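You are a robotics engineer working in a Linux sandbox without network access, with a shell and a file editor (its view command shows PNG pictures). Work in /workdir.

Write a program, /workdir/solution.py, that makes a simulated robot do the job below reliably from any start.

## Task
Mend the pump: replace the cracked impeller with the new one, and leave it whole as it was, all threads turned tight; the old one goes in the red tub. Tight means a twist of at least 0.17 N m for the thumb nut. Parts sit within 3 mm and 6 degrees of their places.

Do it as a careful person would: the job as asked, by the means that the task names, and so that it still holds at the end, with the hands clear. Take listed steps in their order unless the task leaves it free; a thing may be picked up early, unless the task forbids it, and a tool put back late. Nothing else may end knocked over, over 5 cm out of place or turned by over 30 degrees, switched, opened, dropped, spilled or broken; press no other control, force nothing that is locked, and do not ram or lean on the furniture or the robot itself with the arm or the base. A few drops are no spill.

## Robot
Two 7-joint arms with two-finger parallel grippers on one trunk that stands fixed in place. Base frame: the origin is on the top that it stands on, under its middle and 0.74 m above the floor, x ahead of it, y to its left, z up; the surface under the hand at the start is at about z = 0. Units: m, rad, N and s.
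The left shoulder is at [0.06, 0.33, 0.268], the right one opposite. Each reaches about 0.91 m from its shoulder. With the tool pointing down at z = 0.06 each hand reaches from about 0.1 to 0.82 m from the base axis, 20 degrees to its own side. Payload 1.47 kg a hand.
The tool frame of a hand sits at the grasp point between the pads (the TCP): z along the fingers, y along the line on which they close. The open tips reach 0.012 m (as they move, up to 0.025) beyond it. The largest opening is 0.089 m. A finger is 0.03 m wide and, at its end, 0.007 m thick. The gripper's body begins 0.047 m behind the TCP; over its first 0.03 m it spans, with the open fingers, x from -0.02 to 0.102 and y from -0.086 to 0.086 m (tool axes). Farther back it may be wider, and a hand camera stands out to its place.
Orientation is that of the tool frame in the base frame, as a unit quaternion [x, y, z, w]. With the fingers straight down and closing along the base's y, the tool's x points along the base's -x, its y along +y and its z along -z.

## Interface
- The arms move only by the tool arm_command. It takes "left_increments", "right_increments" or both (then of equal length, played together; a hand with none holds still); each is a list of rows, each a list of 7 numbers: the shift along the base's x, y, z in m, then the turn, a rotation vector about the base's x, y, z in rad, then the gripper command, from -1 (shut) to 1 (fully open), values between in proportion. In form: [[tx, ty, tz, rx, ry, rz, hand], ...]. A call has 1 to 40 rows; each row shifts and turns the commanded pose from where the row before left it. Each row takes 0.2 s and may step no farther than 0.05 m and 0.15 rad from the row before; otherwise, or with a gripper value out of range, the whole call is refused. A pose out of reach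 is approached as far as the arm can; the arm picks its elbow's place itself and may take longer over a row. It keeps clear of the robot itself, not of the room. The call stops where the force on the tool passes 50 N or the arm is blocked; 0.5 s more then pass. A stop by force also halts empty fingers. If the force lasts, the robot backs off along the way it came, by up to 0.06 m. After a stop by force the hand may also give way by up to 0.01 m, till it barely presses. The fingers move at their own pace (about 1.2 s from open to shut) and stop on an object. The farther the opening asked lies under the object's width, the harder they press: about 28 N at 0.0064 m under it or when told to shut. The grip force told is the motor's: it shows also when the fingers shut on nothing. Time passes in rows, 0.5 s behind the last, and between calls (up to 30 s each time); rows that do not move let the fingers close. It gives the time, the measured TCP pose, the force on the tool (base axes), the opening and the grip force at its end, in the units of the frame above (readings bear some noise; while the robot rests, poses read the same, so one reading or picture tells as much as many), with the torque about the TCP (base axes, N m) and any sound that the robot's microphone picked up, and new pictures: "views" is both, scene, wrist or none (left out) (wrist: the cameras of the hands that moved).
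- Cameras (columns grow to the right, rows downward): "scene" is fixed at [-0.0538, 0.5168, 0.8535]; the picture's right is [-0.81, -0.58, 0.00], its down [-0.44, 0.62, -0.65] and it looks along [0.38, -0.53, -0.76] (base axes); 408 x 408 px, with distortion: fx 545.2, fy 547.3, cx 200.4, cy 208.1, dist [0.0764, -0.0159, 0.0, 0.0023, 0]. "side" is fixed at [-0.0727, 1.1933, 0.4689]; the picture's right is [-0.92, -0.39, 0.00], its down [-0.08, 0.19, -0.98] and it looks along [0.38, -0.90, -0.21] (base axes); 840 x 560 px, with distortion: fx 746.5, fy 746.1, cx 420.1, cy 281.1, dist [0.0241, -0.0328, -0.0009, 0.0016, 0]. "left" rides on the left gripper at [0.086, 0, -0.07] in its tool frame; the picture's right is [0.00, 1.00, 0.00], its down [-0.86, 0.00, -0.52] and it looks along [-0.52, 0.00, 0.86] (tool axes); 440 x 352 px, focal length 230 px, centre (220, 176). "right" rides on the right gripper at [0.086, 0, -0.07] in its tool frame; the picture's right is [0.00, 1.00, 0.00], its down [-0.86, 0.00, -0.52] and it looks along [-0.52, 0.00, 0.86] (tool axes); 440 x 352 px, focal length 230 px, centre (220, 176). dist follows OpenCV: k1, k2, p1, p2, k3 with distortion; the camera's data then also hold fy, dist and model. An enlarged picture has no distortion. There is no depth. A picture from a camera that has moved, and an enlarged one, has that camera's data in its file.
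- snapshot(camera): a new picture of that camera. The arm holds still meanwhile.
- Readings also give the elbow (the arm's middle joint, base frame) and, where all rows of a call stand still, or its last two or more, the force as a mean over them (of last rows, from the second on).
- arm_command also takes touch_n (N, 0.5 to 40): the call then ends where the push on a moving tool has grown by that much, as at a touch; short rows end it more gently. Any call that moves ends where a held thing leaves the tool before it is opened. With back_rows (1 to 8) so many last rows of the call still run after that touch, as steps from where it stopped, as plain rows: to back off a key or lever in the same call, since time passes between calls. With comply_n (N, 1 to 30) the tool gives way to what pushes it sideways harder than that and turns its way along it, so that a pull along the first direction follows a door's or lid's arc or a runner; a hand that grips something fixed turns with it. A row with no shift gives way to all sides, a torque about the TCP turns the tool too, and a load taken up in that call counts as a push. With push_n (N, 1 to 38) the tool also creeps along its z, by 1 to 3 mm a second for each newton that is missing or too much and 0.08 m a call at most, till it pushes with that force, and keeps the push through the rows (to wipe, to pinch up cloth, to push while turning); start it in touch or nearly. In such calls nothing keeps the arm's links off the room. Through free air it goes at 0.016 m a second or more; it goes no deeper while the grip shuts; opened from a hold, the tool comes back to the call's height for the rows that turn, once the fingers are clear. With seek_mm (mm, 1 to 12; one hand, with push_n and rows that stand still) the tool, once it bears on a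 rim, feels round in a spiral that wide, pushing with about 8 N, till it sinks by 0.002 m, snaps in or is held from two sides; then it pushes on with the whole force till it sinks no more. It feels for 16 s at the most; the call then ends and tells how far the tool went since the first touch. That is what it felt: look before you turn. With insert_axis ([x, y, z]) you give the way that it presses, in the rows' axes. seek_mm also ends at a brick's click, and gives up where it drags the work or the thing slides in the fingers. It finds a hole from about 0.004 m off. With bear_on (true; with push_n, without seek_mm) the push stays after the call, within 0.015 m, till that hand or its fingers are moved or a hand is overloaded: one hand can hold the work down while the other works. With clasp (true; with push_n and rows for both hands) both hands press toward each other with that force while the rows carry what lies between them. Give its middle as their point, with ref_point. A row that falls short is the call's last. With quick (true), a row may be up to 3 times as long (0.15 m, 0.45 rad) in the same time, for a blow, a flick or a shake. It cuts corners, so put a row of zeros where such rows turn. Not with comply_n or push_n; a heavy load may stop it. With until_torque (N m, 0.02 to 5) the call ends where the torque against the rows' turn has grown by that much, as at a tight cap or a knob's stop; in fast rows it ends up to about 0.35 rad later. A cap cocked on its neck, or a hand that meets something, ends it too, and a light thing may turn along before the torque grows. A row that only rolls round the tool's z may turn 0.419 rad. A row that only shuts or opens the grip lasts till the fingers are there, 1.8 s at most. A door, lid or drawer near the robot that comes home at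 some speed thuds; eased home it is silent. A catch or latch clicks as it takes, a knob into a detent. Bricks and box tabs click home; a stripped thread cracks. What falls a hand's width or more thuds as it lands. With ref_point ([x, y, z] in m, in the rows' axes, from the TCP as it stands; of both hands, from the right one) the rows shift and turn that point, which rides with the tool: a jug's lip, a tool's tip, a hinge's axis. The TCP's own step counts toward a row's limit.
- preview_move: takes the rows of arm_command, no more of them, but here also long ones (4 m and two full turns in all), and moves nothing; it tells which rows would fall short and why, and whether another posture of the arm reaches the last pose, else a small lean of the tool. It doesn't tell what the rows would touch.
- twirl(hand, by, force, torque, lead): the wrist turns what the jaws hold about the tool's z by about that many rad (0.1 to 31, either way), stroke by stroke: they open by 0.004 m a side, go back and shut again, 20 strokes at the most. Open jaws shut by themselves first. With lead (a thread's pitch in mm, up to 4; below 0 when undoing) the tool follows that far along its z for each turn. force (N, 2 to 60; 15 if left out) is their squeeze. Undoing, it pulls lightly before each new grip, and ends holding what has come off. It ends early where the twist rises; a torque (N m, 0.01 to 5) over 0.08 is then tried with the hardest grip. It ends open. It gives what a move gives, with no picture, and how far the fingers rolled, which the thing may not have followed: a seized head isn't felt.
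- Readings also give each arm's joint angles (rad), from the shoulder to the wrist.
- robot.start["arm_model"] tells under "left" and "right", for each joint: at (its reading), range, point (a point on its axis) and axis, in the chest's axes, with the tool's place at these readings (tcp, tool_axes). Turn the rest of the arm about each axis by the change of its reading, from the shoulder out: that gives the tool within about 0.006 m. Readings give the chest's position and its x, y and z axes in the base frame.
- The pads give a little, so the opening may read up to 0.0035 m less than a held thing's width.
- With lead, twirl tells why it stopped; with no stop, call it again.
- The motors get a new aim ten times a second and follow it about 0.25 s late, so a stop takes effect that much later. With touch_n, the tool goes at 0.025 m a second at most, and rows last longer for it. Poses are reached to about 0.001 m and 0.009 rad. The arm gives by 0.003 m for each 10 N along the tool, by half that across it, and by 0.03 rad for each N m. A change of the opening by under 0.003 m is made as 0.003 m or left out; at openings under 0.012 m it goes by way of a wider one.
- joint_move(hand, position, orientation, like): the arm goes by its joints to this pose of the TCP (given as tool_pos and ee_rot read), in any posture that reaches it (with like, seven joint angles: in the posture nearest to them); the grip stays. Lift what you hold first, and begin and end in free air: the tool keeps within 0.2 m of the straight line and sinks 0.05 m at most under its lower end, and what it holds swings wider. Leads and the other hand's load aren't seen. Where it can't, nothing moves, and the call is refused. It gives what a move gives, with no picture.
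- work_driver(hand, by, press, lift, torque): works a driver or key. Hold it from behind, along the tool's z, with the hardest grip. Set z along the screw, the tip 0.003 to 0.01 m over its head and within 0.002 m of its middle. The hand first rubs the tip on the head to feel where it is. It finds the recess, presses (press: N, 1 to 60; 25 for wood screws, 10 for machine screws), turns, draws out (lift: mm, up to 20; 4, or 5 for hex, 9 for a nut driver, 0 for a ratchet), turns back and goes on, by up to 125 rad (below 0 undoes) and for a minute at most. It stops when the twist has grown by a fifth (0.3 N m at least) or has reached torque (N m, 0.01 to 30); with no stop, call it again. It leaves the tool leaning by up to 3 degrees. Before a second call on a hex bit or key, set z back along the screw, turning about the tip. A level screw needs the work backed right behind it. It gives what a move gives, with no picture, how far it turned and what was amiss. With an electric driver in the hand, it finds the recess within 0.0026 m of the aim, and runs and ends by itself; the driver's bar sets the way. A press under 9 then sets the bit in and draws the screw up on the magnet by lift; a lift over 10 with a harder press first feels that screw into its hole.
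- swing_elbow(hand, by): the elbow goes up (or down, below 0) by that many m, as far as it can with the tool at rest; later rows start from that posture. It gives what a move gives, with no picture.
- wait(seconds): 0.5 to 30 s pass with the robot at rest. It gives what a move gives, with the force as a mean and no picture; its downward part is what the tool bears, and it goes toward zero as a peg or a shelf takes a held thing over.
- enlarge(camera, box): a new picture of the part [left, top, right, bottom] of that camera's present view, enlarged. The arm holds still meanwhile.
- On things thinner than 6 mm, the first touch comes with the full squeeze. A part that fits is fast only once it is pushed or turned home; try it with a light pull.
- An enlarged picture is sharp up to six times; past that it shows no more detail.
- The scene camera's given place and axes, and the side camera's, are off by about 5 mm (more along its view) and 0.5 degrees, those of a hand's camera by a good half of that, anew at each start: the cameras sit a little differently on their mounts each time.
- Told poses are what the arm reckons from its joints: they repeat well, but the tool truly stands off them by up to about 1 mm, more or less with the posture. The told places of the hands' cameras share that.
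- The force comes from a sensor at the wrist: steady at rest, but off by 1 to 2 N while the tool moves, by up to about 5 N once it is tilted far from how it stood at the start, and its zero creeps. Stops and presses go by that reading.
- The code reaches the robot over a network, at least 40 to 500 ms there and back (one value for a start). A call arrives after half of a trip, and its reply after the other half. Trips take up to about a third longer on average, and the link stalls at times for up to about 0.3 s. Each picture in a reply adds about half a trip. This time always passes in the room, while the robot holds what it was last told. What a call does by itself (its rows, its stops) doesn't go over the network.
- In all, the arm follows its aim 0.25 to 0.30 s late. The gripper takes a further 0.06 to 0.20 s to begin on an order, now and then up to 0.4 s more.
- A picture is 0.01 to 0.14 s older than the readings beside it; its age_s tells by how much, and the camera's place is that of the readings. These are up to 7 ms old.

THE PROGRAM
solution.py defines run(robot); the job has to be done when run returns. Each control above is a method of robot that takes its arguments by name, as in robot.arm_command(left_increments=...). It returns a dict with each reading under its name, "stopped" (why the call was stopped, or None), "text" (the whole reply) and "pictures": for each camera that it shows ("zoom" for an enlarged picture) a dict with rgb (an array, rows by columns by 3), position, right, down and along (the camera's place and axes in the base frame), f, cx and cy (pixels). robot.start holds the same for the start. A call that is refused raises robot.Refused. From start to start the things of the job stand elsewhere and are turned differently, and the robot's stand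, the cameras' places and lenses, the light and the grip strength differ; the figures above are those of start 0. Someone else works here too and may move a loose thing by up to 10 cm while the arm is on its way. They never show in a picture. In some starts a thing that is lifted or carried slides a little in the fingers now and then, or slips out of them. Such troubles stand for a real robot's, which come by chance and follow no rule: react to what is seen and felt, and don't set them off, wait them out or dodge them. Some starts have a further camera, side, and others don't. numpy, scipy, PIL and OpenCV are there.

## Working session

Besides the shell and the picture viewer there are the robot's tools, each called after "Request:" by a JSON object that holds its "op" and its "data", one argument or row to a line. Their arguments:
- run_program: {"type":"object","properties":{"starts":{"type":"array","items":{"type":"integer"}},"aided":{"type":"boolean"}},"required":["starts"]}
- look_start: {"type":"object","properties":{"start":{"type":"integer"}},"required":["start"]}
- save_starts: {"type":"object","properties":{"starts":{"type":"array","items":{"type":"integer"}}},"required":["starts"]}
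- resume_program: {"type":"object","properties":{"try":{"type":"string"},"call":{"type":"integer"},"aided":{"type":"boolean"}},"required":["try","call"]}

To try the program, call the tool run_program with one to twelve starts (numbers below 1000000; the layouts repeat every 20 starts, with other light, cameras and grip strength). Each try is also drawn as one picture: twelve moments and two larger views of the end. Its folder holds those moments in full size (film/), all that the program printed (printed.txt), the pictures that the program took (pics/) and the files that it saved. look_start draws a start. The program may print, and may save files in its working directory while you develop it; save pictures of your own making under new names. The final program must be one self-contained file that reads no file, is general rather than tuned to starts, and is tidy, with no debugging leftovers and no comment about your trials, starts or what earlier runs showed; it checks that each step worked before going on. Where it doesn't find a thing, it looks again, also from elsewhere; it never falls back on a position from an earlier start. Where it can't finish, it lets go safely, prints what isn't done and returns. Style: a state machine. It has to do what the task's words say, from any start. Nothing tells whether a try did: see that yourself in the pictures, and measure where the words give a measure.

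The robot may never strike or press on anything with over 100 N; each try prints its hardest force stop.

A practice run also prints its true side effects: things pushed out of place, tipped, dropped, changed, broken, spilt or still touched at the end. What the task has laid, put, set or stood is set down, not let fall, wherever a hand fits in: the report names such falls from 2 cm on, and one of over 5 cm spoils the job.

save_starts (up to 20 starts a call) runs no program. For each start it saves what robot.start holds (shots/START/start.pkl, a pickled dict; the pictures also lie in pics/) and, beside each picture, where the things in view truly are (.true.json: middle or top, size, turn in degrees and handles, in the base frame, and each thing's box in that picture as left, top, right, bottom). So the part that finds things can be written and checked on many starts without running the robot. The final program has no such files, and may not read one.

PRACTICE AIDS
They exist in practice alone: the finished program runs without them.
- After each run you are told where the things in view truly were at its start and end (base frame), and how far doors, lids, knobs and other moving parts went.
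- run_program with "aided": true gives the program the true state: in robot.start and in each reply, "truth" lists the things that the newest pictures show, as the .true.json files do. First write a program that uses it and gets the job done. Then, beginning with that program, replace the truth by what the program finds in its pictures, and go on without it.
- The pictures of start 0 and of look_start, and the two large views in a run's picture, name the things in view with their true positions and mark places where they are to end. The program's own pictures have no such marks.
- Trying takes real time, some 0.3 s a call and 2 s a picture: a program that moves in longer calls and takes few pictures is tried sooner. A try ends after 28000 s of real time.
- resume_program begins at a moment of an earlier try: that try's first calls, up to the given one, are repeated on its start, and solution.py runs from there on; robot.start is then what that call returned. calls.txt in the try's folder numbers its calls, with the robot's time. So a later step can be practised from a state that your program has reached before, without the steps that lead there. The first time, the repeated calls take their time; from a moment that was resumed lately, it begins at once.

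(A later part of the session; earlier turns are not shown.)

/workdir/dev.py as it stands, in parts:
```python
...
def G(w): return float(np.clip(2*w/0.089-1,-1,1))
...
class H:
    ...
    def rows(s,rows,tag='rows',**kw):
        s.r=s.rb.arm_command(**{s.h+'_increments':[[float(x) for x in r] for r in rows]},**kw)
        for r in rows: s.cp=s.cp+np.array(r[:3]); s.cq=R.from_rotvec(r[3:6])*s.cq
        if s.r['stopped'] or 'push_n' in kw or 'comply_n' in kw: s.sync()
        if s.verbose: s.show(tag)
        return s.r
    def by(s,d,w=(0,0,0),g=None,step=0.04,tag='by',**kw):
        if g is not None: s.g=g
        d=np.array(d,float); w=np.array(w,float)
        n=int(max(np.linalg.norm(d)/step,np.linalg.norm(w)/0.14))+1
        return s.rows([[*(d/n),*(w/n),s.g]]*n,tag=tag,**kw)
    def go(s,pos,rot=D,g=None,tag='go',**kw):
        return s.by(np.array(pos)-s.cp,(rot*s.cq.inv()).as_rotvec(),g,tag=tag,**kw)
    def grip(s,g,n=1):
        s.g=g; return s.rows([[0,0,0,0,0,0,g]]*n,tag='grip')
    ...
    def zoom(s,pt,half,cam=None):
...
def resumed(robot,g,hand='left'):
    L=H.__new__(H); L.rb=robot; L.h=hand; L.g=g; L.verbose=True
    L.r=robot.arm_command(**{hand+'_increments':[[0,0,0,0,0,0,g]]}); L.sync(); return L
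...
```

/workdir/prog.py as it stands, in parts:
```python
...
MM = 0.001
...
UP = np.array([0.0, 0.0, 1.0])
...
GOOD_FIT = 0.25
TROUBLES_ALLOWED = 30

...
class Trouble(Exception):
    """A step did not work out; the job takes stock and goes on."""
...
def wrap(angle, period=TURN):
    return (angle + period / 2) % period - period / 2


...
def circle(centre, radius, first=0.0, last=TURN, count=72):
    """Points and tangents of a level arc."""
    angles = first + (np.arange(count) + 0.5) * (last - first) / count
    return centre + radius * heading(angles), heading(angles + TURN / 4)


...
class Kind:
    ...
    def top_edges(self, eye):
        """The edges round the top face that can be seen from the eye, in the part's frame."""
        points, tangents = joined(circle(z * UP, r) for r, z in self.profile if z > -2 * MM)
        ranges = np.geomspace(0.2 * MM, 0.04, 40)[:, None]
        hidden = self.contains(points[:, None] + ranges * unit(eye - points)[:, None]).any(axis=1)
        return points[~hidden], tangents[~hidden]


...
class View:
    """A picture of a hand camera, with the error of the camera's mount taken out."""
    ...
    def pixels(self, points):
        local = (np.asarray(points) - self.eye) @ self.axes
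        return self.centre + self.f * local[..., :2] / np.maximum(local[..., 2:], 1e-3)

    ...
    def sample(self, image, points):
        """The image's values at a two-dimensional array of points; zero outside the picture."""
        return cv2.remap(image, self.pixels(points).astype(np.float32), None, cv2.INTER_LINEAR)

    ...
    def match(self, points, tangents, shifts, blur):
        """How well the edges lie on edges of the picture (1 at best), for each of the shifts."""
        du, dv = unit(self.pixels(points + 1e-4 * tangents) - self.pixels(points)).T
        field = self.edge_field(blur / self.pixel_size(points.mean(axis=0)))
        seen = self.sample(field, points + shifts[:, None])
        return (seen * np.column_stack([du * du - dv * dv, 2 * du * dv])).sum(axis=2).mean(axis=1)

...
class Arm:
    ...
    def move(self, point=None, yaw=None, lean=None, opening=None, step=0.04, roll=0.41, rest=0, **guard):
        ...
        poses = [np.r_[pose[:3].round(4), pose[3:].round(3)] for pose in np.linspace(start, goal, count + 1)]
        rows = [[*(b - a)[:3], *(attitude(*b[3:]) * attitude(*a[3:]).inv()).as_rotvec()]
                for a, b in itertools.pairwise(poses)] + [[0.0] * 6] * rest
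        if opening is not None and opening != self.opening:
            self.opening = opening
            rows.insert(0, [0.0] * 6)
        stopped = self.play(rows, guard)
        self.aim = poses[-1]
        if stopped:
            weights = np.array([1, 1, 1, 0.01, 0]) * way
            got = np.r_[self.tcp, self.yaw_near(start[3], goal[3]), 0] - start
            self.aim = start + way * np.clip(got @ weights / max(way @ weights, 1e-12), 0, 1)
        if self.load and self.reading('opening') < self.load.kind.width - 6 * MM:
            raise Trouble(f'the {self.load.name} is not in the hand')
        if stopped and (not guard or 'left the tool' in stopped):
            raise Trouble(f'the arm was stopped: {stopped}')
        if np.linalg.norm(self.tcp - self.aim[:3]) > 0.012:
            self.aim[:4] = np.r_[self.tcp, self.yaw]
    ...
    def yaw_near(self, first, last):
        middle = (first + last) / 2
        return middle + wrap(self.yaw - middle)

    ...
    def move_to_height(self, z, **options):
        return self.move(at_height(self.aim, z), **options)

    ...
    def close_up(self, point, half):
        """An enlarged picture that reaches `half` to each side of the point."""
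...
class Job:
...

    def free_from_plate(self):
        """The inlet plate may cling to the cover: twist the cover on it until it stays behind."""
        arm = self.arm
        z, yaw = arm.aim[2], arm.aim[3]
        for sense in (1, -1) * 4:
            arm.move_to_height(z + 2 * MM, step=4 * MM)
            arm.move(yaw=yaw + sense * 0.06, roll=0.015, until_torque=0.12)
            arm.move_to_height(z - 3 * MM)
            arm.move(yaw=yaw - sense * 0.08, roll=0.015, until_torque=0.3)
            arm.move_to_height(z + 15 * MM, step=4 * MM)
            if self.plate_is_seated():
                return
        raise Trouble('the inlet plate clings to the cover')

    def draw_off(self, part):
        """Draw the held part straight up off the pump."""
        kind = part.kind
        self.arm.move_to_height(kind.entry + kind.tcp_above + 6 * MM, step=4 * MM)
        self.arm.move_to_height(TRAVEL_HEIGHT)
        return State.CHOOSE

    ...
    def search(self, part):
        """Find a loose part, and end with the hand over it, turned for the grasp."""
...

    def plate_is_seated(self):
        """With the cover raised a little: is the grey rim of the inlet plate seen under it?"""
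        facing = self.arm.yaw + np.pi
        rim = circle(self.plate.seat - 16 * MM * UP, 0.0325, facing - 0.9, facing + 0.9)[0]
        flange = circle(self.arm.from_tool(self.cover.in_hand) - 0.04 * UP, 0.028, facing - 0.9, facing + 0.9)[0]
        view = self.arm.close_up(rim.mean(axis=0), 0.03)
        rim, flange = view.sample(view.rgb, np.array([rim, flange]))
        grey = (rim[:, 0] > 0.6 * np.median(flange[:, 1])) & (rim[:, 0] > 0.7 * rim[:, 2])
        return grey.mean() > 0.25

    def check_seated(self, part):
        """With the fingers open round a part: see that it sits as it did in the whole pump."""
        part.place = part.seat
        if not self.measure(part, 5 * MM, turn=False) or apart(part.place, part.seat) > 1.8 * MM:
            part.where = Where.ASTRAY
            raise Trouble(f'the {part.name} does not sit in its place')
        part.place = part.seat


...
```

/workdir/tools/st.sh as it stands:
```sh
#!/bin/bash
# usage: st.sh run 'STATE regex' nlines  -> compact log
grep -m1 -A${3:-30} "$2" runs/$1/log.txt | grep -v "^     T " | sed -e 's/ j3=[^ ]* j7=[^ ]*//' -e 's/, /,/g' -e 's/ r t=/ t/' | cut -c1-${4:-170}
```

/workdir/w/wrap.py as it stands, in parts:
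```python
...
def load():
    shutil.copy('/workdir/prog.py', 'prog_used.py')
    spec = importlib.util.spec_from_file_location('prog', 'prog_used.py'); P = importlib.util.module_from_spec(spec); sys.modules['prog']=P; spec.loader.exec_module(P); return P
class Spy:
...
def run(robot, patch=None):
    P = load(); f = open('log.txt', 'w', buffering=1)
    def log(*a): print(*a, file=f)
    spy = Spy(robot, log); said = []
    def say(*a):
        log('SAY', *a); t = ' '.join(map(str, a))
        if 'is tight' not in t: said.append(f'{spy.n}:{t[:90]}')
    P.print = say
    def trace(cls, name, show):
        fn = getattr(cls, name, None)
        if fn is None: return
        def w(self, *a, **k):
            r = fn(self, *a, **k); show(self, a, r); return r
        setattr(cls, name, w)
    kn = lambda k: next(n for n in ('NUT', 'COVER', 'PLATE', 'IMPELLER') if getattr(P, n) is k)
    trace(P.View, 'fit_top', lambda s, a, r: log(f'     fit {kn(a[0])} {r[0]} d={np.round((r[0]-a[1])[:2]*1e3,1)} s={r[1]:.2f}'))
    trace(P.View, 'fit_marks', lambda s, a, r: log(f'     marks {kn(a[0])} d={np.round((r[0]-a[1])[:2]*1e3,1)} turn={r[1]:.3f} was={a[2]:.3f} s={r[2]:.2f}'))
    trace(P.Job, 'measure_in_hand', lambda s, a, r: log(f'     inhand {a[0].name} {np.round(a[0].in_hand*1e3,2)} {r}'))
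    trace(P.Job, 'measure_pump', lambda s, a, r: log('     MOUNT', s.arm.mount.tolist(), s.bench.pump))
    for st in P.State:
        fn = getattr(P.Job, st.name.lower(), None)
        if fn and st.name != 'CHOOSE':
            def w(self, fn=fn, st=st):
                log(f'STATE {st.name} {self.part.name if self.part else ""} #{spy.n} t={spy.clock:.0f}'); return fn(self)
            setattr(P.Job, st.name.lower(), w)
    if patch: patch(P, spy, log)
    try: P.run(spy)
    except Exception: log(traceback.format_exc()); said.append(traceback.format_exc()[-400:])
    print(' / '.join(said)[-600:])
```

```bash
cd /workdir && cat > solution.py <<'E'
import sys,pickle; sys.path.insert(0,'/workdir')
from dev import *
def run(robot):
    h=resumed(robot,-1,'right'); h.verbose=False
    c=h.cp.copy(); q=h.cq; c[2]=0.1425; A=[0.8]
    def Q(a): return R.from_rotvec([0,0,a])*q
    def state():
        r=h.zoom(h.p+[0,0,-0.04],0.06); T={t['name']:t for t in r['truth'] if 'centre' in t}; t=T.get('inlet plate'); k=T['pump cover']
        return round(t['centre'][2]*1e3),t['tilt'],int(t['yaw']-k['yaw'])
    def lift(z,step=0.004): h.by([0,0,c[2]+z-h.cp[2]],step=step)
    def lower(a):
        h.go([*c[:2],h.cp[2]],Q(a)); h.by([0,0,c[2]-h.cp[2]-0.001],step=0.004)
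    def rehook():
        s=state()
        if s[0]>100: return True
        a0=A[0]+np.radians(s[2])
        for a in (0,0.008,-0.008,0.016,-0.016,0.024,-0.024):
            lower(a0+a); lift(0.01)
            if state()[0]>100: A[0]=a0+a; return True
        return False
    lift(0.028,0.01); h.go(h.cp,Q(A[0])); h.by([0,0,-0.034],step=0.003,touch_n=4); lift(0.01)
    rng=np.random.default_rng(1)
    def D(d=0.006): a=rng.uniform(0,6.28); return d*np.array([np.cos(a),np.sin(a),0])
    def back(): d=D(); lift(0.002); h.by(d,step=0.002); h.by(-d,step=0.002)
    def held(): d=D(); lift(0.002); h.by(d,step=0.002); lift(0.005,0.001); h.by(-d*0.7,step=0.002)
    def twist(): d=D(); lift(0.002); h.by(d,step=0.002); [h.by([0,0,0],[0,0,w]) for w in (0.08,-0.16,0.08)]; h.by(-d,step=0.002)
    def orbit():
        lift(0.002); h.by([0.006,0,0],step=0.002)
        h.rows([[*(0.006*np.array([np.cos(a)-np.cos(a-0.393),np.sin(a)-np.sin(a-0.393)])),0,0,0,0,-1] for a in (1+np.arange(16))*0.393]); h.by([-0.006,0,0],step=0.002)
    def slide(): d=D(); h.by(d,step=0.002); h.by(-2*d,step=0.002); lift(0.004,0.001); h.by(d*0.7,step=0.002)
    res={}
    for k in range(4):
        for fn in (back,held,twist,orbit,slide):
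            if not rehook(): print('no rehook',state()); break
            lower(A[0]); fn(); lift(0.01); res.setdefault(fn.__name__,[]).append(state())
    for k,v in res.items(): print(k,*v)
E
```

```text
(no output)
```

Request:
{"op": "resume_program", "data": {
  "try": "026_start11",
  "call": 150,
  "aided": true
}}

```text
start 11: the program ran to its end; ended at 501 s after 193 calls; force stops 0; side effects: hk pump cover is still touched; picture: runs/030_start11/film.png
truly, at the start (base frame, m): new impeller middle [0.437, 0.076, 0.018], turned -179.0 degrees; inlet plate middle [0.324, 0.05, 0.097], turned -90.0 degrees; pump cover middle [0.337, 0.05, 0.116], turned -90.0 degrees; thumb nut middle [0.376, 0.05, 0.11], turned -90.0 degrees; thumb nut middle [0.298, 0.095, 0.11], turned -90.0 degrees; thumb nut middle [0.298, 0.005, 0.11], turned -90.0 degrees; cracked impeller middle [0.324, 0.05, 0.088], turned -90.0 degrees; red tub top [0.366, -0.183, 0.004], turned -119.0 degrees; red tub middle [0.366, -0.183, 0.018], turned -119.0 degrees
truly, at the end (base frame, m): new impeller middle [0.437, 0.076, 0.018], turned -179.0 degrees; inlet plate middle [0.324, 0.05, 0.107], turned -52.0 degrees; pump cover middle [0.334, 0.058, 0.127], turned -52.0 degrees; thumb nut middle [0.285, 0.21, 0.009], turned -53.0 degrees; thumb nut middle [0.165, -0.001, 0.009], turned 49.0 degrees; thumb nut middle [0.166, 0.1, 0.009], turned 1.0 degrees; red tub top [0.366, -0.183, 0.004], turned -119.0 degrees; red tub middle [0.366, -0.183, 0.018], turned -119.0 degrees; leaflet middle [0.637, 0.029, 0.133], turned -90.0 degrees
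back (107, 0, 0) (106, 4, 0) (106, 3, 0) (107, 1, 0)
held (97, 0, -1) (107, 4, 0) (106, 3, 0) (107, 2, 0)
twist (107, 2, 0) (107, 4, 0) (107, 4, 0) (108, 0, 0)
orbit (106, 1, 0) (107, 1, 0) (107, 2, 0) (107, 1, 0)
slide (106, 4, 0) (106, 0, 0) (107, 1, 0) (107, 1, 0)
```

```bash
cd /workdir && cat > solution.py <<'E'
import sys,pickle; sys.path.insert(0,'/workdir')
from dev import *
def run(robot):
    h=resumed(robot,-1,'right'); h.verbose=False
    q=h.cq
    def state():
        r=h.zoom(h.p+[0,0,-0.04],0.06); T={t['name']:t for t in r['truth'] if 'centre' in t}; t=T.get('inlet plate'); k=T['pump cover']
        return round((k['centre'][2]-t['centre'][2])*1e3),t['tilt'],k['tilt'],int(t['yaw']-k['yaw'])
    h.by([0,0,0.03],step=0.004); print(state()); h.go([*h.cp[:2],0.205],q); h.go([0.338,-0.21,0.205],q); h.go([0.338,-0.21,0.075],q)
    for k in range(5):
        out=[state()]
        for i in range(6):
            if out[-1][0]>30: break
            robot.wait(seconds=20); out.append(state())
        print(len(out)-1,out[0],out[-1],h.r['right_opening'])
        h.by([0,0,-0.025],step=0.002,touch_n=3); h.grip(G(0.046)); h.go([0.338,-0.21,0.058],q); h.grip(-1,2); h.by([0,0,0.017],step=0.004)
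E
```

```text
(no output)
```

Request:
{"op": "resume_program", "data": {
  "try": "026_start1",
  "call": 165,
  "aided": true
}}

```text
start 1: the program ran to its end; ended at 459 s after 42 calls; force stops 0; side effects: hk pump cover is still touched; picture: runs/031_start1/film.png
truly, at the start (base frame, m): new impeller middle [0.327, 0.104, 0.018], turned -119.0 degrees; inlet plate middle [0.224, 0.2, 0.097], turned -90.0 degrees; pump cover middle [0.237, 0.2, 0.116], turned -90.0 degrees; thumb nut middle [0.276, 0.2, 0.11], turned -90.0 degrees; thumb nut middle [0.198, 0.245, 0.11], turned -90.0 degrees; thumb nut middle [0.198, 0.155, 0.11], turned -90.0 degrees; red tub top [0.194, -0.056, 0.004], turned -170.0 degrees; leaflet middle [0.497, 0.212, 0.133], turned -96.0 degrees; red tub middle [0.194, -0.056, 0.018], turned -170.0 degrees
truly, at the end (base frame, m): new impeller middle [0.327, 0.104, 0.018], turned -119.0 degrees; inlet plate middle [0.337, -0.21, 0.013], turned -91.0 degrees; pump cover middle [0.351, -0.209, 0.049], turned -89.0 degrees; thumb nut middle [0.16, 0.05, 0.009], turned -32.0 degrees; thumb nut middle [0.326, 0.013, 0.009], turned -50.0 degrees; thumb nut middle [0.366, -0.086, 0.009], turned 44.0 degrees; cracked impeller middle [0.224, 0.2, 0.088], turned -90.0 degrees; red tub top [0.194, -0.056, 0.004], turned -170.0 degrees; red tub middle [0.194, -0.056, 0.018], turned -170.0 degrees; leaflet middle [0.497, 0.212, 0.133], turned -96.0 degrees
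(19, 0, 0, 0)
3 (19, 0, 0, 0) (35, 0, 0, 0) 0.0299
0 (37, 0, 0, -1) (37, 0, 0, -1) 0.0299
0 (36, 0, 0, -2) (36, 0, 0, -2) 0.0299
0 (36, 0, 0, -2) (36, 0, 0, -2) 0.0299
0 (35, 0, 0, -2) (35, 0, 0, -2) 0.0299
```

```bash
cd /workdir && cat > solution.py <<'E'
import sys,pickle; sys.path.insert(0,'/workdir')
from dev import *
def run(robot):
    h=resumed(robot,-1,'right'); h.verbose=False
    c=h.cp.copy(); q=h.cq; c[2]=0.1425
    def Q(a): return R.from_rotvec([0,0,a])*q
    def state():
        r=h.zoom(h.p+[0,0,-0.04],0.06); T={t['name']:t for t in r['truth'] if 'centre' in t}; t=T.get('inlet plate'); k=T['pump cover']
        return round((k['centre'][2]-t['centre'][2])*1e3),t['tilt'],int(t['yaw']),int(k['yaw'])
    def lift(z,step=0.004): h.by([0,0,c[2]+z-h.cp[2]],step=step)
    lift(0.004); out=[]
    for i in range(14):
        r=robot.wait(seconds=30); s=state(); out.append((r['right_mean force'][2],*s))
        if s[0]>22: break
    print(out); lift(0.012); print(state())
E
```

```text
(no output)
```

Request:
{"op": "resume_program", "data": {
  "try": "026_start11",
  "call": 150,
  "aided": true
}}

```text
start 11: the program ran to its end; ended at 374 s after 8 calls; force stops 0; side effects: hk pump cover is still touched; picture: runs/032_start11/film.png
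truly, at the start (base frame, m): new impeller middle [0.437, 0.076, 0.018], turned -179.0 degrees; inlet plate middle [0.324, 0.05, 0.097], turned -90.0 degrees; pump cover middle [0.337, 0.05, 0.116], turned -90.0 degrees; thumb nut middle [0.376, 0.05, 0.11], turned -90.0 degrees; thumb nut middle [0.298, 0.095, 0.11], turned -90.0 degrees; thumb nut middle [0.298, 0.005, 0.11], turned -90.0 degrees; cracked impeller middle [0.324, 0.05, 0.088], turned -90.0 degrees; red tub top [0.366, -0.183, 0.004], turned -119.0 degrees; red tub middle [0.366, -0.183, 0.018], turned -119.0 degrees
truly, at the end (base frame, m): new impeller middle [0.437, 0.076, 0.018], turned -179.0 degrees; inlet plate middle [0.323, 0.05, 0.097], turned -90.0 degrees; pump cover middle [0.337, 0.049, 0.128], turned -90.0 degrees; thumb nut middle [0.285, 0.21, 0.009], turned -53.0 degrees; thumb nut middle [0.165, -0.001, 0.009], turned 49.0 degrees; thumb nut middle [0.166, 0.1, 0.009], turned 1.0 degrees; red tub top [0.366, -0.183, 0.004], turned -119.0 degrees; red tub middle [0.366, -0.183, 0.018], turned -119.0 degrees; leaflet middle [0.637, 0.029, 0.133], turned -90.0 degrees
[(-0.67, 19, 0, -90, -90), (-0.81, 23, 0, -90, -90)]
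(31, 0, -90, -90)
```

```bash
cd /workdir && python - <<'E'
s=open('prog.py').read()
def rep(a,b):
    global s
    assert s.count(a)==1,(a,s.count(a))
    s=s.replace(a,b)
a=s.index("    def free_from_plate("); b=s.index("    def draw_off(")
s=s[:a]+'''    def free_from_plate(self):
        """The inlet plate may cling to the cover: keep it just over its seat until it lets go."""
        arm = self.arm
        z = arm.aim[2]
        for _ in range(20):
            arm.move_to_height(z + 12 * MM, step=6 * MM)
            if self.plate_is_seated():
                return
            arm.move_to_height(z + 3.5 * MM)
            self.robot.wait(seconds=30)
        raise Trouble('the inlet plate clings to the cover')

'''+s[b:]
rep("""        if stopped:
            weights""","""        if stopped and 'the measured one' in stopped + self.reply['text']:
            self.aim[:4] = np.r_[self.tcp, self.yaw_near(start[3], goal[3])]
        elif stopped:
            weights""")
rep("0.0325, facing - 0.9","0.0315, facing - 0.9")
rep("rim = circle(self.plate.seat - 16 * MM * UP,","rim = circle(self.plate.seat - 18 * MM * UP,")
open('prog.py','w').write(s)
E
cat > w/sol_wrap.py <<'E'
import sys; sys.path.insert(0,'/workdir/w')
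import wrap
def run(robot): wrap.run(robot)
E
cp w/sol_wrap.py solution.py
cat > w/t_band.py <<'E'
import sys,glob; sys.path.insert(0,'/workdir'); sys.path.insert(0,'/workdir/w')
import prog as P, numpy as np, v1, re
def test(png,seat,mount):
    v=P.View(v1.load(png),mount); facing=np.arctan2(*(v.eye-seat)[1::-1])
    out=[]
    for r in np.arange(0.029,0.0365,0.001):
        rim=v.sample(v.rgb,P.circle(seat-0.018*P.UP,r,facing-.9,facing+.9)[0][None])[0]
        out.append(int(np.percentile(rim[:,0],60)))
    print(png[-28:],out)
log=open('runs/026_start11/log.txt').read(); mount=np.array(eval(re.search(r'MOUNT (\[.*?\])',log).group(1)))
for f in sorted(glob.glob('runs/032_start11/pics/*zoom.png'))+sorted(glob.glob('runs/022_start11/pics/*zoom.png'))[:2]: test(f,np.array([0.3235,0.0495,0.109]),mount)
E
sed -n 1,12p w/v1.py; python w/t_band.py
```

```text
import numpy as np, cv2, pickle, json
from PIL import Image
from scipy.spatial.transform import Rotation
from scipy.optimize import least_squares
MM=0.001
def unit(v): return v/np.linalg.norm(v,axis=-1,keepdims=True)
class Shape:
    def __init__(s,profile):
        s.profile=np.array(profile,float)*MM
        s.radius=s.profile[:,0].max(); s.height=-s.profile[:,1].min()
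        s.cell=0.05*MM
        s.solid=np.zeros((int(s.height/s.cell)+3,int(s.radius/s.cell)+3),np.uint8)
32_start11/pics/190_zoom.png [56, 90, 77, 75, 79, 66, 55, 56]
32_start11/pics/193_zoom.png [57, 86, 79, 79, 81, 172, 64, 58]
32_start11/pics/195_zoom.png [81, 83, 91, 93, 167, 174, 56, 60]
22_start11/pics/206_zoom.png [111, 76, 73, 73, 70, 86, 80, 82]
22_start11/pics/213_zoom.png [93, 94, 98, 103, 168, 171, 69, 70]
```

```bash
cd /workdir && python - <<'E'
from PIL import Image
fs=['190','193','195']
ims=[Image.open(f'runs/032_start11/pics/{f}_zoom.png') for f in fs]; print(ims[0].size)
W,H=ims[0].size
o=Image.new('RGB',(1500,330))
for i,im in enumerate(ims): o.paste(im.crop((int(W*.25),int(H*.05),int(W*.75),int(H*.46))).resize((500,330),Image.LANCZOS),(i*500,0))
o.save('/tmp/m.png')
E
```

```text
(440, 352)
```

View /tmp/m.png

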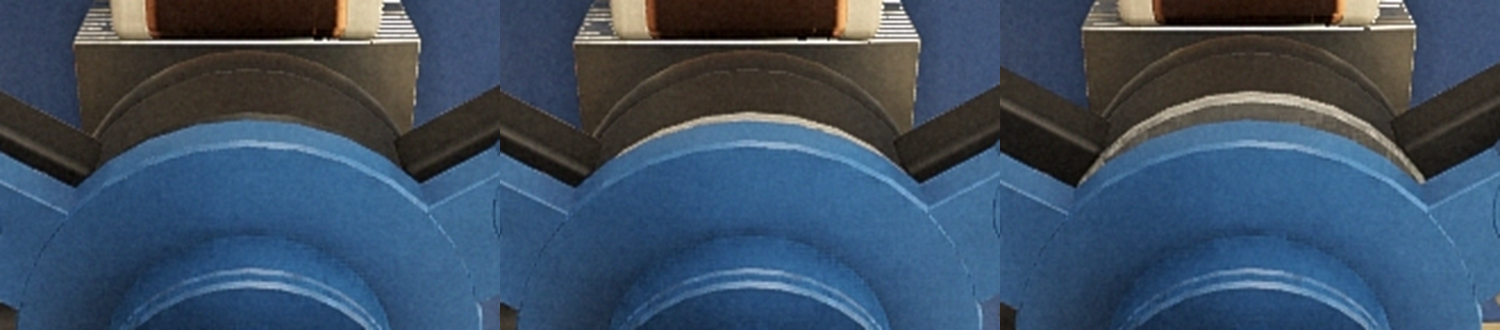

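```bash
cd /workdir && python - <<'E'
s=open('prog.py').read()
a=s.index("    def free_from_plate("); b=s.index("    def draw_off(")
s=s[:a]+'''    def free_from_plate(self):
        """The inlet plate may cling to the cover: keep it just over its seat until it lets go."""
        arm = self.arm
        z = arm.aim[2]
        for _ in range(40):
            arm.move_to_height(z + 4.5 * MM, step=5 * MM)
            if self.plate_is_seated():
                arm.move_to_height(z + 14 * MM, step=5 * MM)
                if self.plate_is_seated():
                    return
                arm.move_to_height(z + 4.5 * MM, step=5 * MM)
            self.robot.wait(seconds=20)
        raise Trouble('the inlet plate clings to the cover')

'''+s[b:]
a=s.index("    def plate_is_seated("); b=s.index("    def check_seated(")
s=s[:a]+'''    def plate_is_seated(self):
        """With the cover raised a little: does the plate's pale rim show on the dark casing?"""
        facing = self.arm.yaw + np.pi
        arcs = np.array([circle(self.plate.seat - 18 * MM * UP, radius, facing - 0.7, facing + 0.7)[0]
                         for radius in np.array([32.6, 33.0, 33.4, 33.8, 34.2, 34.6, 36.5]) * MM])
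        view = self.arm.close_up(arcs.mean(axis=(0, 1)), 0.025)
        red, _, blue = view.sample(view.rgb, arcs).transpose(2, 0, 1)
        pale = (red[:-1] > 1.7 * np.median(red[-1]) + 8) & (red[:-1] > 0.8 * blue[:-1])
        return pale.any(axis=0).mean() > 0.25

'''+s[b:]
open('prog.py','w').write(s)
s=open('w/wrap.py').read()
s=s.replace("    trace(P.Job, 'measure_pump'","    trace(P.Job, 'plate_is_seated', lambda s, a, r: log(f'     plate_is_seated {r}'))\n    trace(P.Job, 'measure_pump'")
s=s.replace("print(' / '.join(said)[-600:])","""seen = {}
    for t in said: seen.setdefault(t.split(':', 1)[-1], []).append(t.split(':')[0])
    print(' / '.join(f'{v[0]}{"x%d" % len(v) if len(v) > 1 else ""}:{k}' for k, v in seen.items() if 'Not done' not in k)[-500:])""")
open('w/wrap.py','w').write(s)
E
sed -i 's/^TROUBLES_ALLOWED = 30/TROUBLES_ALLOWED = 8/' prog.py
```

```text
(no output)
```

Request:
{"op": "run_program", "data": {
  "starts": [11,3],
  "aided": true
}}

```text
start 11: the program ran to its end; ended at 3244 s after 2657 calls; force stops 2, the hardest at 62 N; side effects: none; picture: runs/033_start11/film.png
truly, at the start (base frame, m): new impeller middle [0.437, 0.076, 0.018], turned -179.0 degrees; inlet plate middle [0.324, 0.05, 0.097], turned -90.0 degrees; pump cover middle [0.337, 0.05, 0.116], turned -90.0 degrees; thumb nut middle [0.376, 0.05, 0.11], turned -90.0 degrees; thumb nut middle [0.298, 0.095, 0.11], turned -90.0 degrees; thumb nut middle [0.298, 0.005, 0.11], turned -90.0 degrees; cracked impeller middle [0.324, 0.05, 0.088], turned -90.0 degrees; red tub top [0.366, -0.183, 0.004], turned -119.0 degrees; red tub middle [0.366, -0.183, 0.018], turned -119.0 degrees
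truly, at the end (base frame, m): new impeller middle [0.324, 0.05, 0.088], turned 180.0 degrees; inlet plate middle [0.323, 0.05, 0.097], turned -94.0 degrees; pump cover middle [0.339, 0.05, 0.119], turned -90.0 degrees; thumb nut middle [0.376, 0.05, 0.108], turned 22.0 degrees; thumb nut middle [0.299, 0.095, 0.118], turned 101.0 degrees; thumb nut middle [0.166, 0.1, 0.009], turned 13.0 degrees; cracked impeller middle [0.369, -0.186, 0.022], turned -136.0 degrees; red tub top [0.366, -0.183, 0.004], turned -119.0 degrees; red tub middle [0.366, -0.183, 0.018], turned -119.0 degrees
 it anew. / 827:The thumb nut 2 has shifted in the fingers; taking it anew. / 906x22:The thumb nut 2 does not go on; taking it anew. / 2586:SCREW_ON: the arm was stopped: stopped in row 15 (right hand): the force on the tool passe / 2596:SCREW_ON: the arm was stopped: stopped in row 8 (right hand): the force on the tool passed / 2603x2:SCREW_ON: a finger met something at the thumb nut 2 / 2631:SCREW_ON: the thumb nut 2 does not sit in its place / 2657:Not finished: the thumb nut 2 was not found.

start 3: the program ran to its end; ended at 2915 s after 2089 calls; force stops 0; side effects: none; picture: runs/033_start3/film.png
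truly, at the start (base frame, m): new impeller middle [0.241, -0.086, 0.018], turned -134.0 degrees; inlet plate middle [0.274, 0.05, 0.097], turned -90.0 degrees; pump cover middle [0.287, 0.05, 0.116], turned -90.0 degrees; thumb nut middle [0.326, 0.05, 0.11], turned -90.0 degrees; thumb nut middle [0.248, 0.095, 0.11], turned -90.0 degrees; thumb nut middle [0.248, 0.005, 0.11], turned -90.0 degrees; cracked impeller middle [0.274, 0.05, 0.088], turned -90.0 degrees; red tub top [0.334, -0.331, 0.004], turned -92.0 degrees; leaflet middle [0.533, 0.062, 0.133], turned -75.0 degrees; red tub middle [0.334, -0.331, 0.018], turned -92.0 degrees
truly, at the end (base frame, m): new impeller middle [0.274, 0.051, 0.088], turned -90.0 degrees; inlet plate middle [0.274, 0.05, 0.097], turned -90.0 degrees; pump cover middle [0.29, 0.05, 0.119], turned -90.0 degrees; thumb nut middle [0.326, 0.05, 0.109], turned 115.0 degrees; thumb nut middle [0.134, 0.144, 0.009], turned 9.0 degrees; thumb nut middle [0.329, -0.106, 0.009], turned 41.0 degrees; cracked impeller middle [0.336, -0.333, 0.022], turned -45.0 degrees; red tub top [0.334, -0.331, 0.004], turned -92.0 degrees; red tub middle [0.334, -0.331, 0.018], turned -92.0 degrees; leaflet middle [0.533, 0.062, 0.133], turned -75.0 degrees
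283x14:The inlet plate has shifted in the fingers; taking it anew. / 687x24:The cover has shifted in the fingers; taking it anew. / 1356x24:The thumb nut 1 has shifted in the fingers; taking it anew. / 2049:SCREW_ON: the thumb nut 1 does not sit in its place / 2089:Not finished: the thumb nut 1 was not found.
```

```bash
cd /workdir; for r in 033_start11 033_start3; do grep "^STATE\|^SAY" runs/$r/log.txt | awk '{printf "%s; ", $0}' | sed -e 's/STATE //g' -e 's/thumb //g' | cut -c1-1000; echo; grep -c plate_is_seated runs/$r/log.txt; done; tools/st.sh 033_start3 "STATE FIT new" 22; tools/st.sh 033_start3 "STATE FIT inlet" 9;  grep inhand runs/033_start3/log.txt | awk 'NR%6==0' | head -14
```

```text
SURVEY  #0 t=0; MEASURE_PUMP  #8 t=11; UNSCREW nut 1 #18 t=22; SET_ASIDE nut 1 #61 t=106; UNSCREW nut 2 #66 t=116; SET_ASIDE nut 2 #100 t=192; UNSCREW nut 3 #105 t=208; SET_ASIDE nut 3 #139 t=282; LIFT_OUT cover #144 t=292; SET_ASIDE cover #160 t=308; LIFT_OUT inlet plate #165 t=317; SET_ASIDE inlet plate #177 t=330; LIFT_OUT cracked impeller #182 t=340; DISCARD cracked impeller #193 t=354; PICK_UP new impeller #204 t=369; FIT new impeller #223 t=400; SAY The new impeller has shifted in the fingers; taking it anew.; SET_ASIDE new impeller #227 t=408; PICK_UP new impeller #233 t=418; FIT new impeller #250 t=439; SAY The new impeller has shifted in the fingers; taking it anew.; SET_ASIDE new impeller #254 t=446; PICK_UP new impeller #260 t=456; FIT new impeller #273 t=471; PICK_UP inlet plate #286 t=485; FIT inlet plate #301 t=501; SAY The inlet plate has shifted in the fingers; taking it anew.; SET_ASIDE inlet plate #305 t=506; PICK_UP inlet plate #311 t=517; FIT inlet plate #328 t=534;

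2
SURVEY  #0 t=0; MEASURE_PUMP  #6 t=8; UNSCREW nut 1 #17 t=18; SET_ASIDE nut 1 #51 t=99; UNSCREW nut 2 #56 t=109; SET_ASIDE nut 2 #99 t=197; UNSCREW nut 3 #104 t=207; SET_ASIDE nut 3 #144 t=293; LIFT_OUT cover #149 t=309; SET_ASIDE cover #168 t=334; LIFT_OUT inlet plate #173 t=346; SET_ASIDE inlet plate #191 t=365; LIFT_OUT cracked impeller #196 t=375; DISCARD cracked impeller #211 t=395; PICK_UP new impeller #221 t=416; FIT new impeller #236 t=434; PICK_UP inlet plate #266 t=466; FIT inlet plate #278 t=481; SAY The inlet plate has shifted in the fingers; taking it anew.; SET_ASIDE inlet plate #283 t=488; PICK_UP inlet plate #289 t=499; FIT inlet plate #307 t=519; SAY The inlet plate has shifted in the fingers; taking it anew.; SET_ASIDE inlet plate #312 t=524; PICK_UP inlet plate #318 t=535; FIT inlet plate #334 t=553; SAY The inlet plate has shifted in the fingers; taking it anew.; SET_ASIDE inlet plate #339 t=564; PICK_UP inlet plate #345 t=576; FIT inlet plate #362 t=596; SAY The in

2
STATE FIT new impeller #236 t=434
  #237 t436 n=3 d=[0.0,0.0,119.0],0.00 p=[0.2391,-0.0849,0.2051] yaw=0.795 F=[0.1,0.1,-0.3] Tz=0.0 o=0.0158 gf=27.9 
  #238 t438 n=6 d=[34.3,135.8,0.0],0.77 p=[0.2738,0.0518,0.2052] yaw=1.568 F=[-0.3,0.0,0.0] Tz=0.0 o=0.0158 gf=27.9 
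  #239 t438 n=1 d=[0.0,0.0,0.0],0.00 p=[0.2736,0.0515,0.2051] yaw=1.568 F=[0.1,0.0,-0.1] Tz=0.0 o=0.0158 gf=28.5 
  #240 t440 n=2 d=[0.0,0.0,-61.0],0.00 p=[0.2728,0.0512,0.144] yaw=1.568 F=[-0.3,-0.5,-0.3] Tz=0.01 o=0.0158 gf=27.7 
  #241 enlarge [175,211,261,280]
     fit IMPELLER [0.272  0.0522 0.1346] d=[-0.8  0.8] s=0.48
     inhand new impeller [-0.94  0.8   9.4 ] True
  #242 t441 n=1 d=[0.8,-0.9,0.0],0.00 p=[0.2746,0.0507,0.1439] yaw=1.565 F=[-0.2,-0.2,-0.2] Tz=0.01 o=0.0158 gf=27.8 
  #243 t443 n=16 d=[0.0,0.0,-32.0],0.00 p=[0.2747,0.0508,0.135] yaw=1.565 F=[-0.7,-1.1,0.6] Tz=0.0 o=0.0158 gf=27.6 stopped in row 7 (right hand): touch; 
  #244 t444 n=1 d=[0.0,0.0,9.0],0.00 p=[0.2741,0.0505,0.144] yaw=1.568 F=[0.1,-0.2,-0.2] Tz=0.0 o=0.0158 gf=28.2 
  #245 enlarge [177,212,263,281]
     fit IMPELLER [0.2732 0.0518 0.1346] d=[-0.1  0.3] s=0.43
     inhand new impeller [-1.24  0.9   9.4 ] True
  #246 t445 n=1 d=[0.8,-0.3,0.0],0.00 p=[0.2754,0.05,0.1441] yaw=1.565 F=[0.0,-0.3,-0.2] Tz=0.01 o=0.0158 gf=27.6 
  #247 t446 n=1 d=[-0.2,0.5,-0.1],0.00 p=[0.2754,0.0501,0.1441] yaw=1.565 F=[0.1,-0.3,-0.3] Tz=0.0 o=0.0158 gf=28.4 
  #248 t446 n=1 d=[-0.2,0.4,-0.1],0.00 p=[0.275,0.0517,0.1439] yaw=1.568 F=[-0.2,-0.2,0.0] Tz=0.0 o=0.0158 gf=27.6 
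  #249 t447 n=1 d=[0.1,-0.7,0.1],0.00 p=[0.2753,0.05,0.1438] yaw=1.565 F=[0.1,-0.2,0.4] Tz=0.01 o=0.0158 gf=27.8 
  #250 t448 n=1 d=[-0.1,0.5,0.1],0.00 p=[0.275,0.0514,0.1436] yaw=1.568 F=[-0.2,-0.5,0.0] Tz=0.0 o=0.0158 gf=28.1 
  #251 t450 n=16 d=[0.0,0.0,-32.0],0.00 p=[0.2749,0.051,0.1352] yaw=1.565 F=[-0.5,-0.3,0.4] Tz=0.01 o=0.0158 gf=27.4 stopped in row 7 (right hand): touch; 
  #252 t451 n=1 d=[0.0,0.0,8.8],0.00 p=[0.2748,0.051,0.1442] yaw=1.568 F=[-0.3,-0.2,0.0] Tz=0.0 o=0.0158 gf=28.3 
STATE FIT inlet plate #278 t=481
  #279 t483 n=4 d=[0.0,0.0,127.0],0.00 p=[0.134,-0.0787,0.2049] yaw=1.181 F=[-0.2,-0.5,-0.3] Tz=0.01 o=0.034 gf=28.0 
  #280 t485 n=5 d=[139.6,129.8,0.0],0.00 p=[0.2728,0.0514,0.2043] yaw=1.181 F=[-0.2,-0.5,0.0] Tz=0.0 o=0.034 gf=27.9 
  #281 t487 n=1 d=[0.0,0.0,0.0],0.00 p=[0.2737,0.0506,0.2053] yaw=1.181 F=[-0.1,-0.5,-0.1] Tz=0.0 o=0.034 gf=28.0 
  #282 t488 n=2 d=[0.0,0.0,-68.0],0.00 p=[0.273,0.0516,0.1363] yaw=1.181 F=[-0.2,0.0,-0.4] Tz=-0.01 o=0.034 gf=28.0 
  #283 enlarge [153,188,283,292]
     fit PLATE [0.2708 0.0511 0.1236] d=[-2.2 -0.5] s=0.30
     inhand inlet plate [-0.02 -0.   12.7 ] False
SAY The inlet plate has shifted in the fingers; taking it anew.
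     inhand inlet plate [-0.58 -0.   13.  ] False
     inhand inlet plate [-0.27 -0.   13.2 ] False
     inhand inlet plate [-0.14  0.   13.2 ] False
     inhand cover [-0.04  0.    2.8 ] False
     inhand cover [-0.04  0.    3.7 ] False
     inhand cover [ 0.14 -0.    2.9 ] False
     inhand cover [0.37 0.   3.2 ] False
     inhand thumb nut 1 [ 0.25  0.   12.1 ] False
     inhand thumb nut 1 [ 0.24  0.   12.4 ] False
     inhand thumb nut 1 [-0.37 -0.   11.9 ] False
     inhand thumb nut 1 [ 0.46  0.   11.7 ] False
```

```bash
cd /workdir && cat > tools/ov.py <<'E'
"""ov.py run cols width call call ... : the enlarged pictures of these calls with the fits of the log drawn in."""
import sys,glob,re; sys.path.insert(0,'/workdir'); sys.path.insert(0,'/workdir/w')
import numpy as np, cv2, v1, prog as P
def pictures(run):
    log=open(f'/workdir/runs/{run}/log.txt').read(); m=re.search(r'MOUNT (\[.*?\])',log)
    mount=np.array(eval(m.group(1))) if m else np.zeros(6)
    files=sorted(glob.glob(f'/workdir/runs/{run}/pics/*zoom.png'),key=lambda f:int(f.split('/')[-1].split('_')[0]))
    blocks=[b for b in re.split(r'\n(?=  #)',log) if re.match(r'  #\d+ enlarge',b)]
    return mount,{int(re.match(r'  #(\d+)',b).group(1)):(f,b) for f,b in zip(files[-len(blocks):],blocks)}
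def fits(b): return [(getattr(P,k),np.array([float(x) for x in p.split()])) for k,p in re.findall(r'fit (\w+) \[(.*?)\]',b)]
def draw(im,v,pts,S,col=(0,255,0)):
    for u in (v.pixels(pts)+0.5)*S-0.5: cv2.circle(im,tuple(int(x*16) for x in u),16,col,-1,cv2.LINE_AA,4)
def sheet(ims,cols,out='/tmp/m.png'):
    while len(ims)%cols: ims.append(np.zeros_like(ims[0]))
    cv2.imwrite(out,np.vstack([np.hstack(ims[i:i+cols]) for i in range(0,len(ims),cols)])[...,::-1])
if __name__=='__main__':
    mount,pics=pictures(sys.argv[1]); W=int(sys.argv[3]); ims=[]
    for n in map(int,sys.argv[4:]):
        f,b=pics[n]; v=P.View(v1.load(f),mount); S=W/v.rgb.shape[1]
        im=cv2.resize(v.rgb.astype(np.uint8),None,fx=S,fy=S,interpolation=cv2.INTER_CUBIC)
        for k,p in fits(b)[:1]: draw(im,v,k.top_edges(v.eye-p)[0][::2]+p,S)
        cv2.putText(im,str(n),(4,16),0,0.5,(255,0,255)); ims.append(cv2.resize(im,(W,int(W*.8))))
    sheet(ims,int(sys.argv[2]))
E
grep -B3 "inhand" runs/033_start3/log.txt | grep -v "^     T" | grep "enlarge\|fit\|inhand" | paste - - - | awk '{print $1,$8,$12,$13,$14,$15,$16,$NF}' | awk 'NR%5==0' | head -20; tools/st.sh 033_start3 "STATE PICK_UP inlet" 22 | tail -12
```

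```text
#283 PLATE d=[-2.2 -0.5] s=0.30 inhand inlet False
#417 PLATE d=[-0.9 1.4] s=0.30 inhand inlet False
#547 PLATE d=[-0.5 1.4] s=0.30 inhand inlet False
#687 COVER ] d=[-1. 1.4] s=0.63 inhand False
#827 COVER d=[-1.1 1.1] s=0.61 inhand cover False
#956 COVER d=[-0.8 0.9] s=0.64 inhand cover False
#1080 COVER ] d=[-0.2 1.2] s=0.59 inhand False
#1206 COVER d=[-1.6 1.1] s=0.62 inhand cover False
inhand #1326 340, 308] inhand cover [0.51 True
#1461 NUT d=[-1.7 0.6] s=0.47 inhand thumb False
#1595 NUT ] d=[-1.8 0.3] s=0.50 inhand False
#1725 NUT d=[-1.6 0.8] s=0.50 inhand thumb False
#1866 NUT d=[-1.7 0.4] s=0.48 inhand thumb False
#1992 NUT d=[-0.9 0.6] s=0.49 inhand thumb True
  #273 t475 n=1 d=[0.6,2.2,0.0],0.00 p=[0.1341,-0.0778,0.078] yaw=1.184 F=[-0.1,-0.3,0.3] Tz=0.01 o=0.0465 gf=0.1 
  #274 t478 n=8 d=[0.0,0.0,-40.0],0.00 p=[0.1339,-0.078,0.0375] yaw=1.179 F=[0.1,-0.2,0.1] Tz=0.01 o=0.0465 gf=0.1 
  #275 enlarge [153,189,282,292]
     fit PLATE [ 0.1342 -0.0781  0.025 ] d=[-0.1  0. ] s=0.37
  #276 t479 n=1 d=[-0.1,0.0,0.0],0.00 p=[0.134,-0.078,0.0376] yaw=1.179 F=[-0.1,-0.3,0.3] Tz=0.01 o=0.0465 gf=0.0 
  #277 t480 n=2 d=[0.0,0.0,0.0],0.00 p=[0.134,-0.078,0.0377] yaw=1.179 F=[-0.1,-0.4,0.4] Tz=0.01 o=0.034 gf=28.2 
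  #278 t481 n=1 d=[0.0,0.0,40.0],0.00 p=[0.1337,-0.079,0.0783] yaw=1.181 F=[0.1,-0.3,-0.2] Tz=0.0 o=0.034 gf=27.7 
STATE FIT inlet plate #278 t=481
  #279 t483 n=4 d=[0.0,0.0,127.0],0.00 p=[0.134,-0.0787,0.2049] yaw=1.181 F=[-0.2,-0.5,-0.3] Tz=0.01 o=0.034 gf=28.0 
  #280 t485 n=5 d=[139.6,129.8,0.0],0.00 p=[0.2728,0.0514,0.2043] yaw=1.181 F=[-0.2,-0.5,0.0] Tz=0.0 o=0.034 gf=27.9 
  #281 t487 n=1 d=[0.0,0.0,0.0],0.00 p=[0.2737,0.0506,0.2053] yaw=1.181 F=[-0.1,-0.5,-0.1] Tz=0.0 o=0.034 gf=28.0 
  #282 t488 n=2 d=[0.0,0.0,-68.0],0.00 p=[0.273,0.0516,0.1363] yaw=1.181 F=[-0.2,0.0,-0.4] Tz=-0.01 o=0.034 gf=28.0 
```

```bash
cd /workdir && grep -n "enlarge" runs/033_start3/log.txt | awk '{print $2}' | tr -d '#' | awk '($1>670&&$1<690)||($1>1445&&$1<1465)' | tr '\n' ' '; python tools/ov.py 033_start3 3 560 275 283 679 687 1453 1461 2>&1 | tail -1;  grep MOUNT runs/033_start*/log.txt | cut -c1-250
```

```text
671 675 687 1449 1461 KeyError: 679
runs/033_start11/log.txt:     MOUNT [-0.0010405048664201583, 0.00037133487471661454, -0.0027513784836212907, -0.002837384509678875, 0.009797314921941126, 0.004217116379858787] [0.3235 0.0489 0.0007]
runs/033_start3/log.txt:     MOUNT [6.649231354037653e-06, -0.000642209381584051, 0.00032417857770700945, -0.0027417152017722153, -0.005469398243394441, -0.0021496537121404825] [ 0.2731  0.0518 -0.0041]
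```

```bash
cd /workdir && python tools/ov.py 033_start3 3 520 275 675 1449 283 687 1461 2>&1 | tail -1
```

```text
(no output)
```

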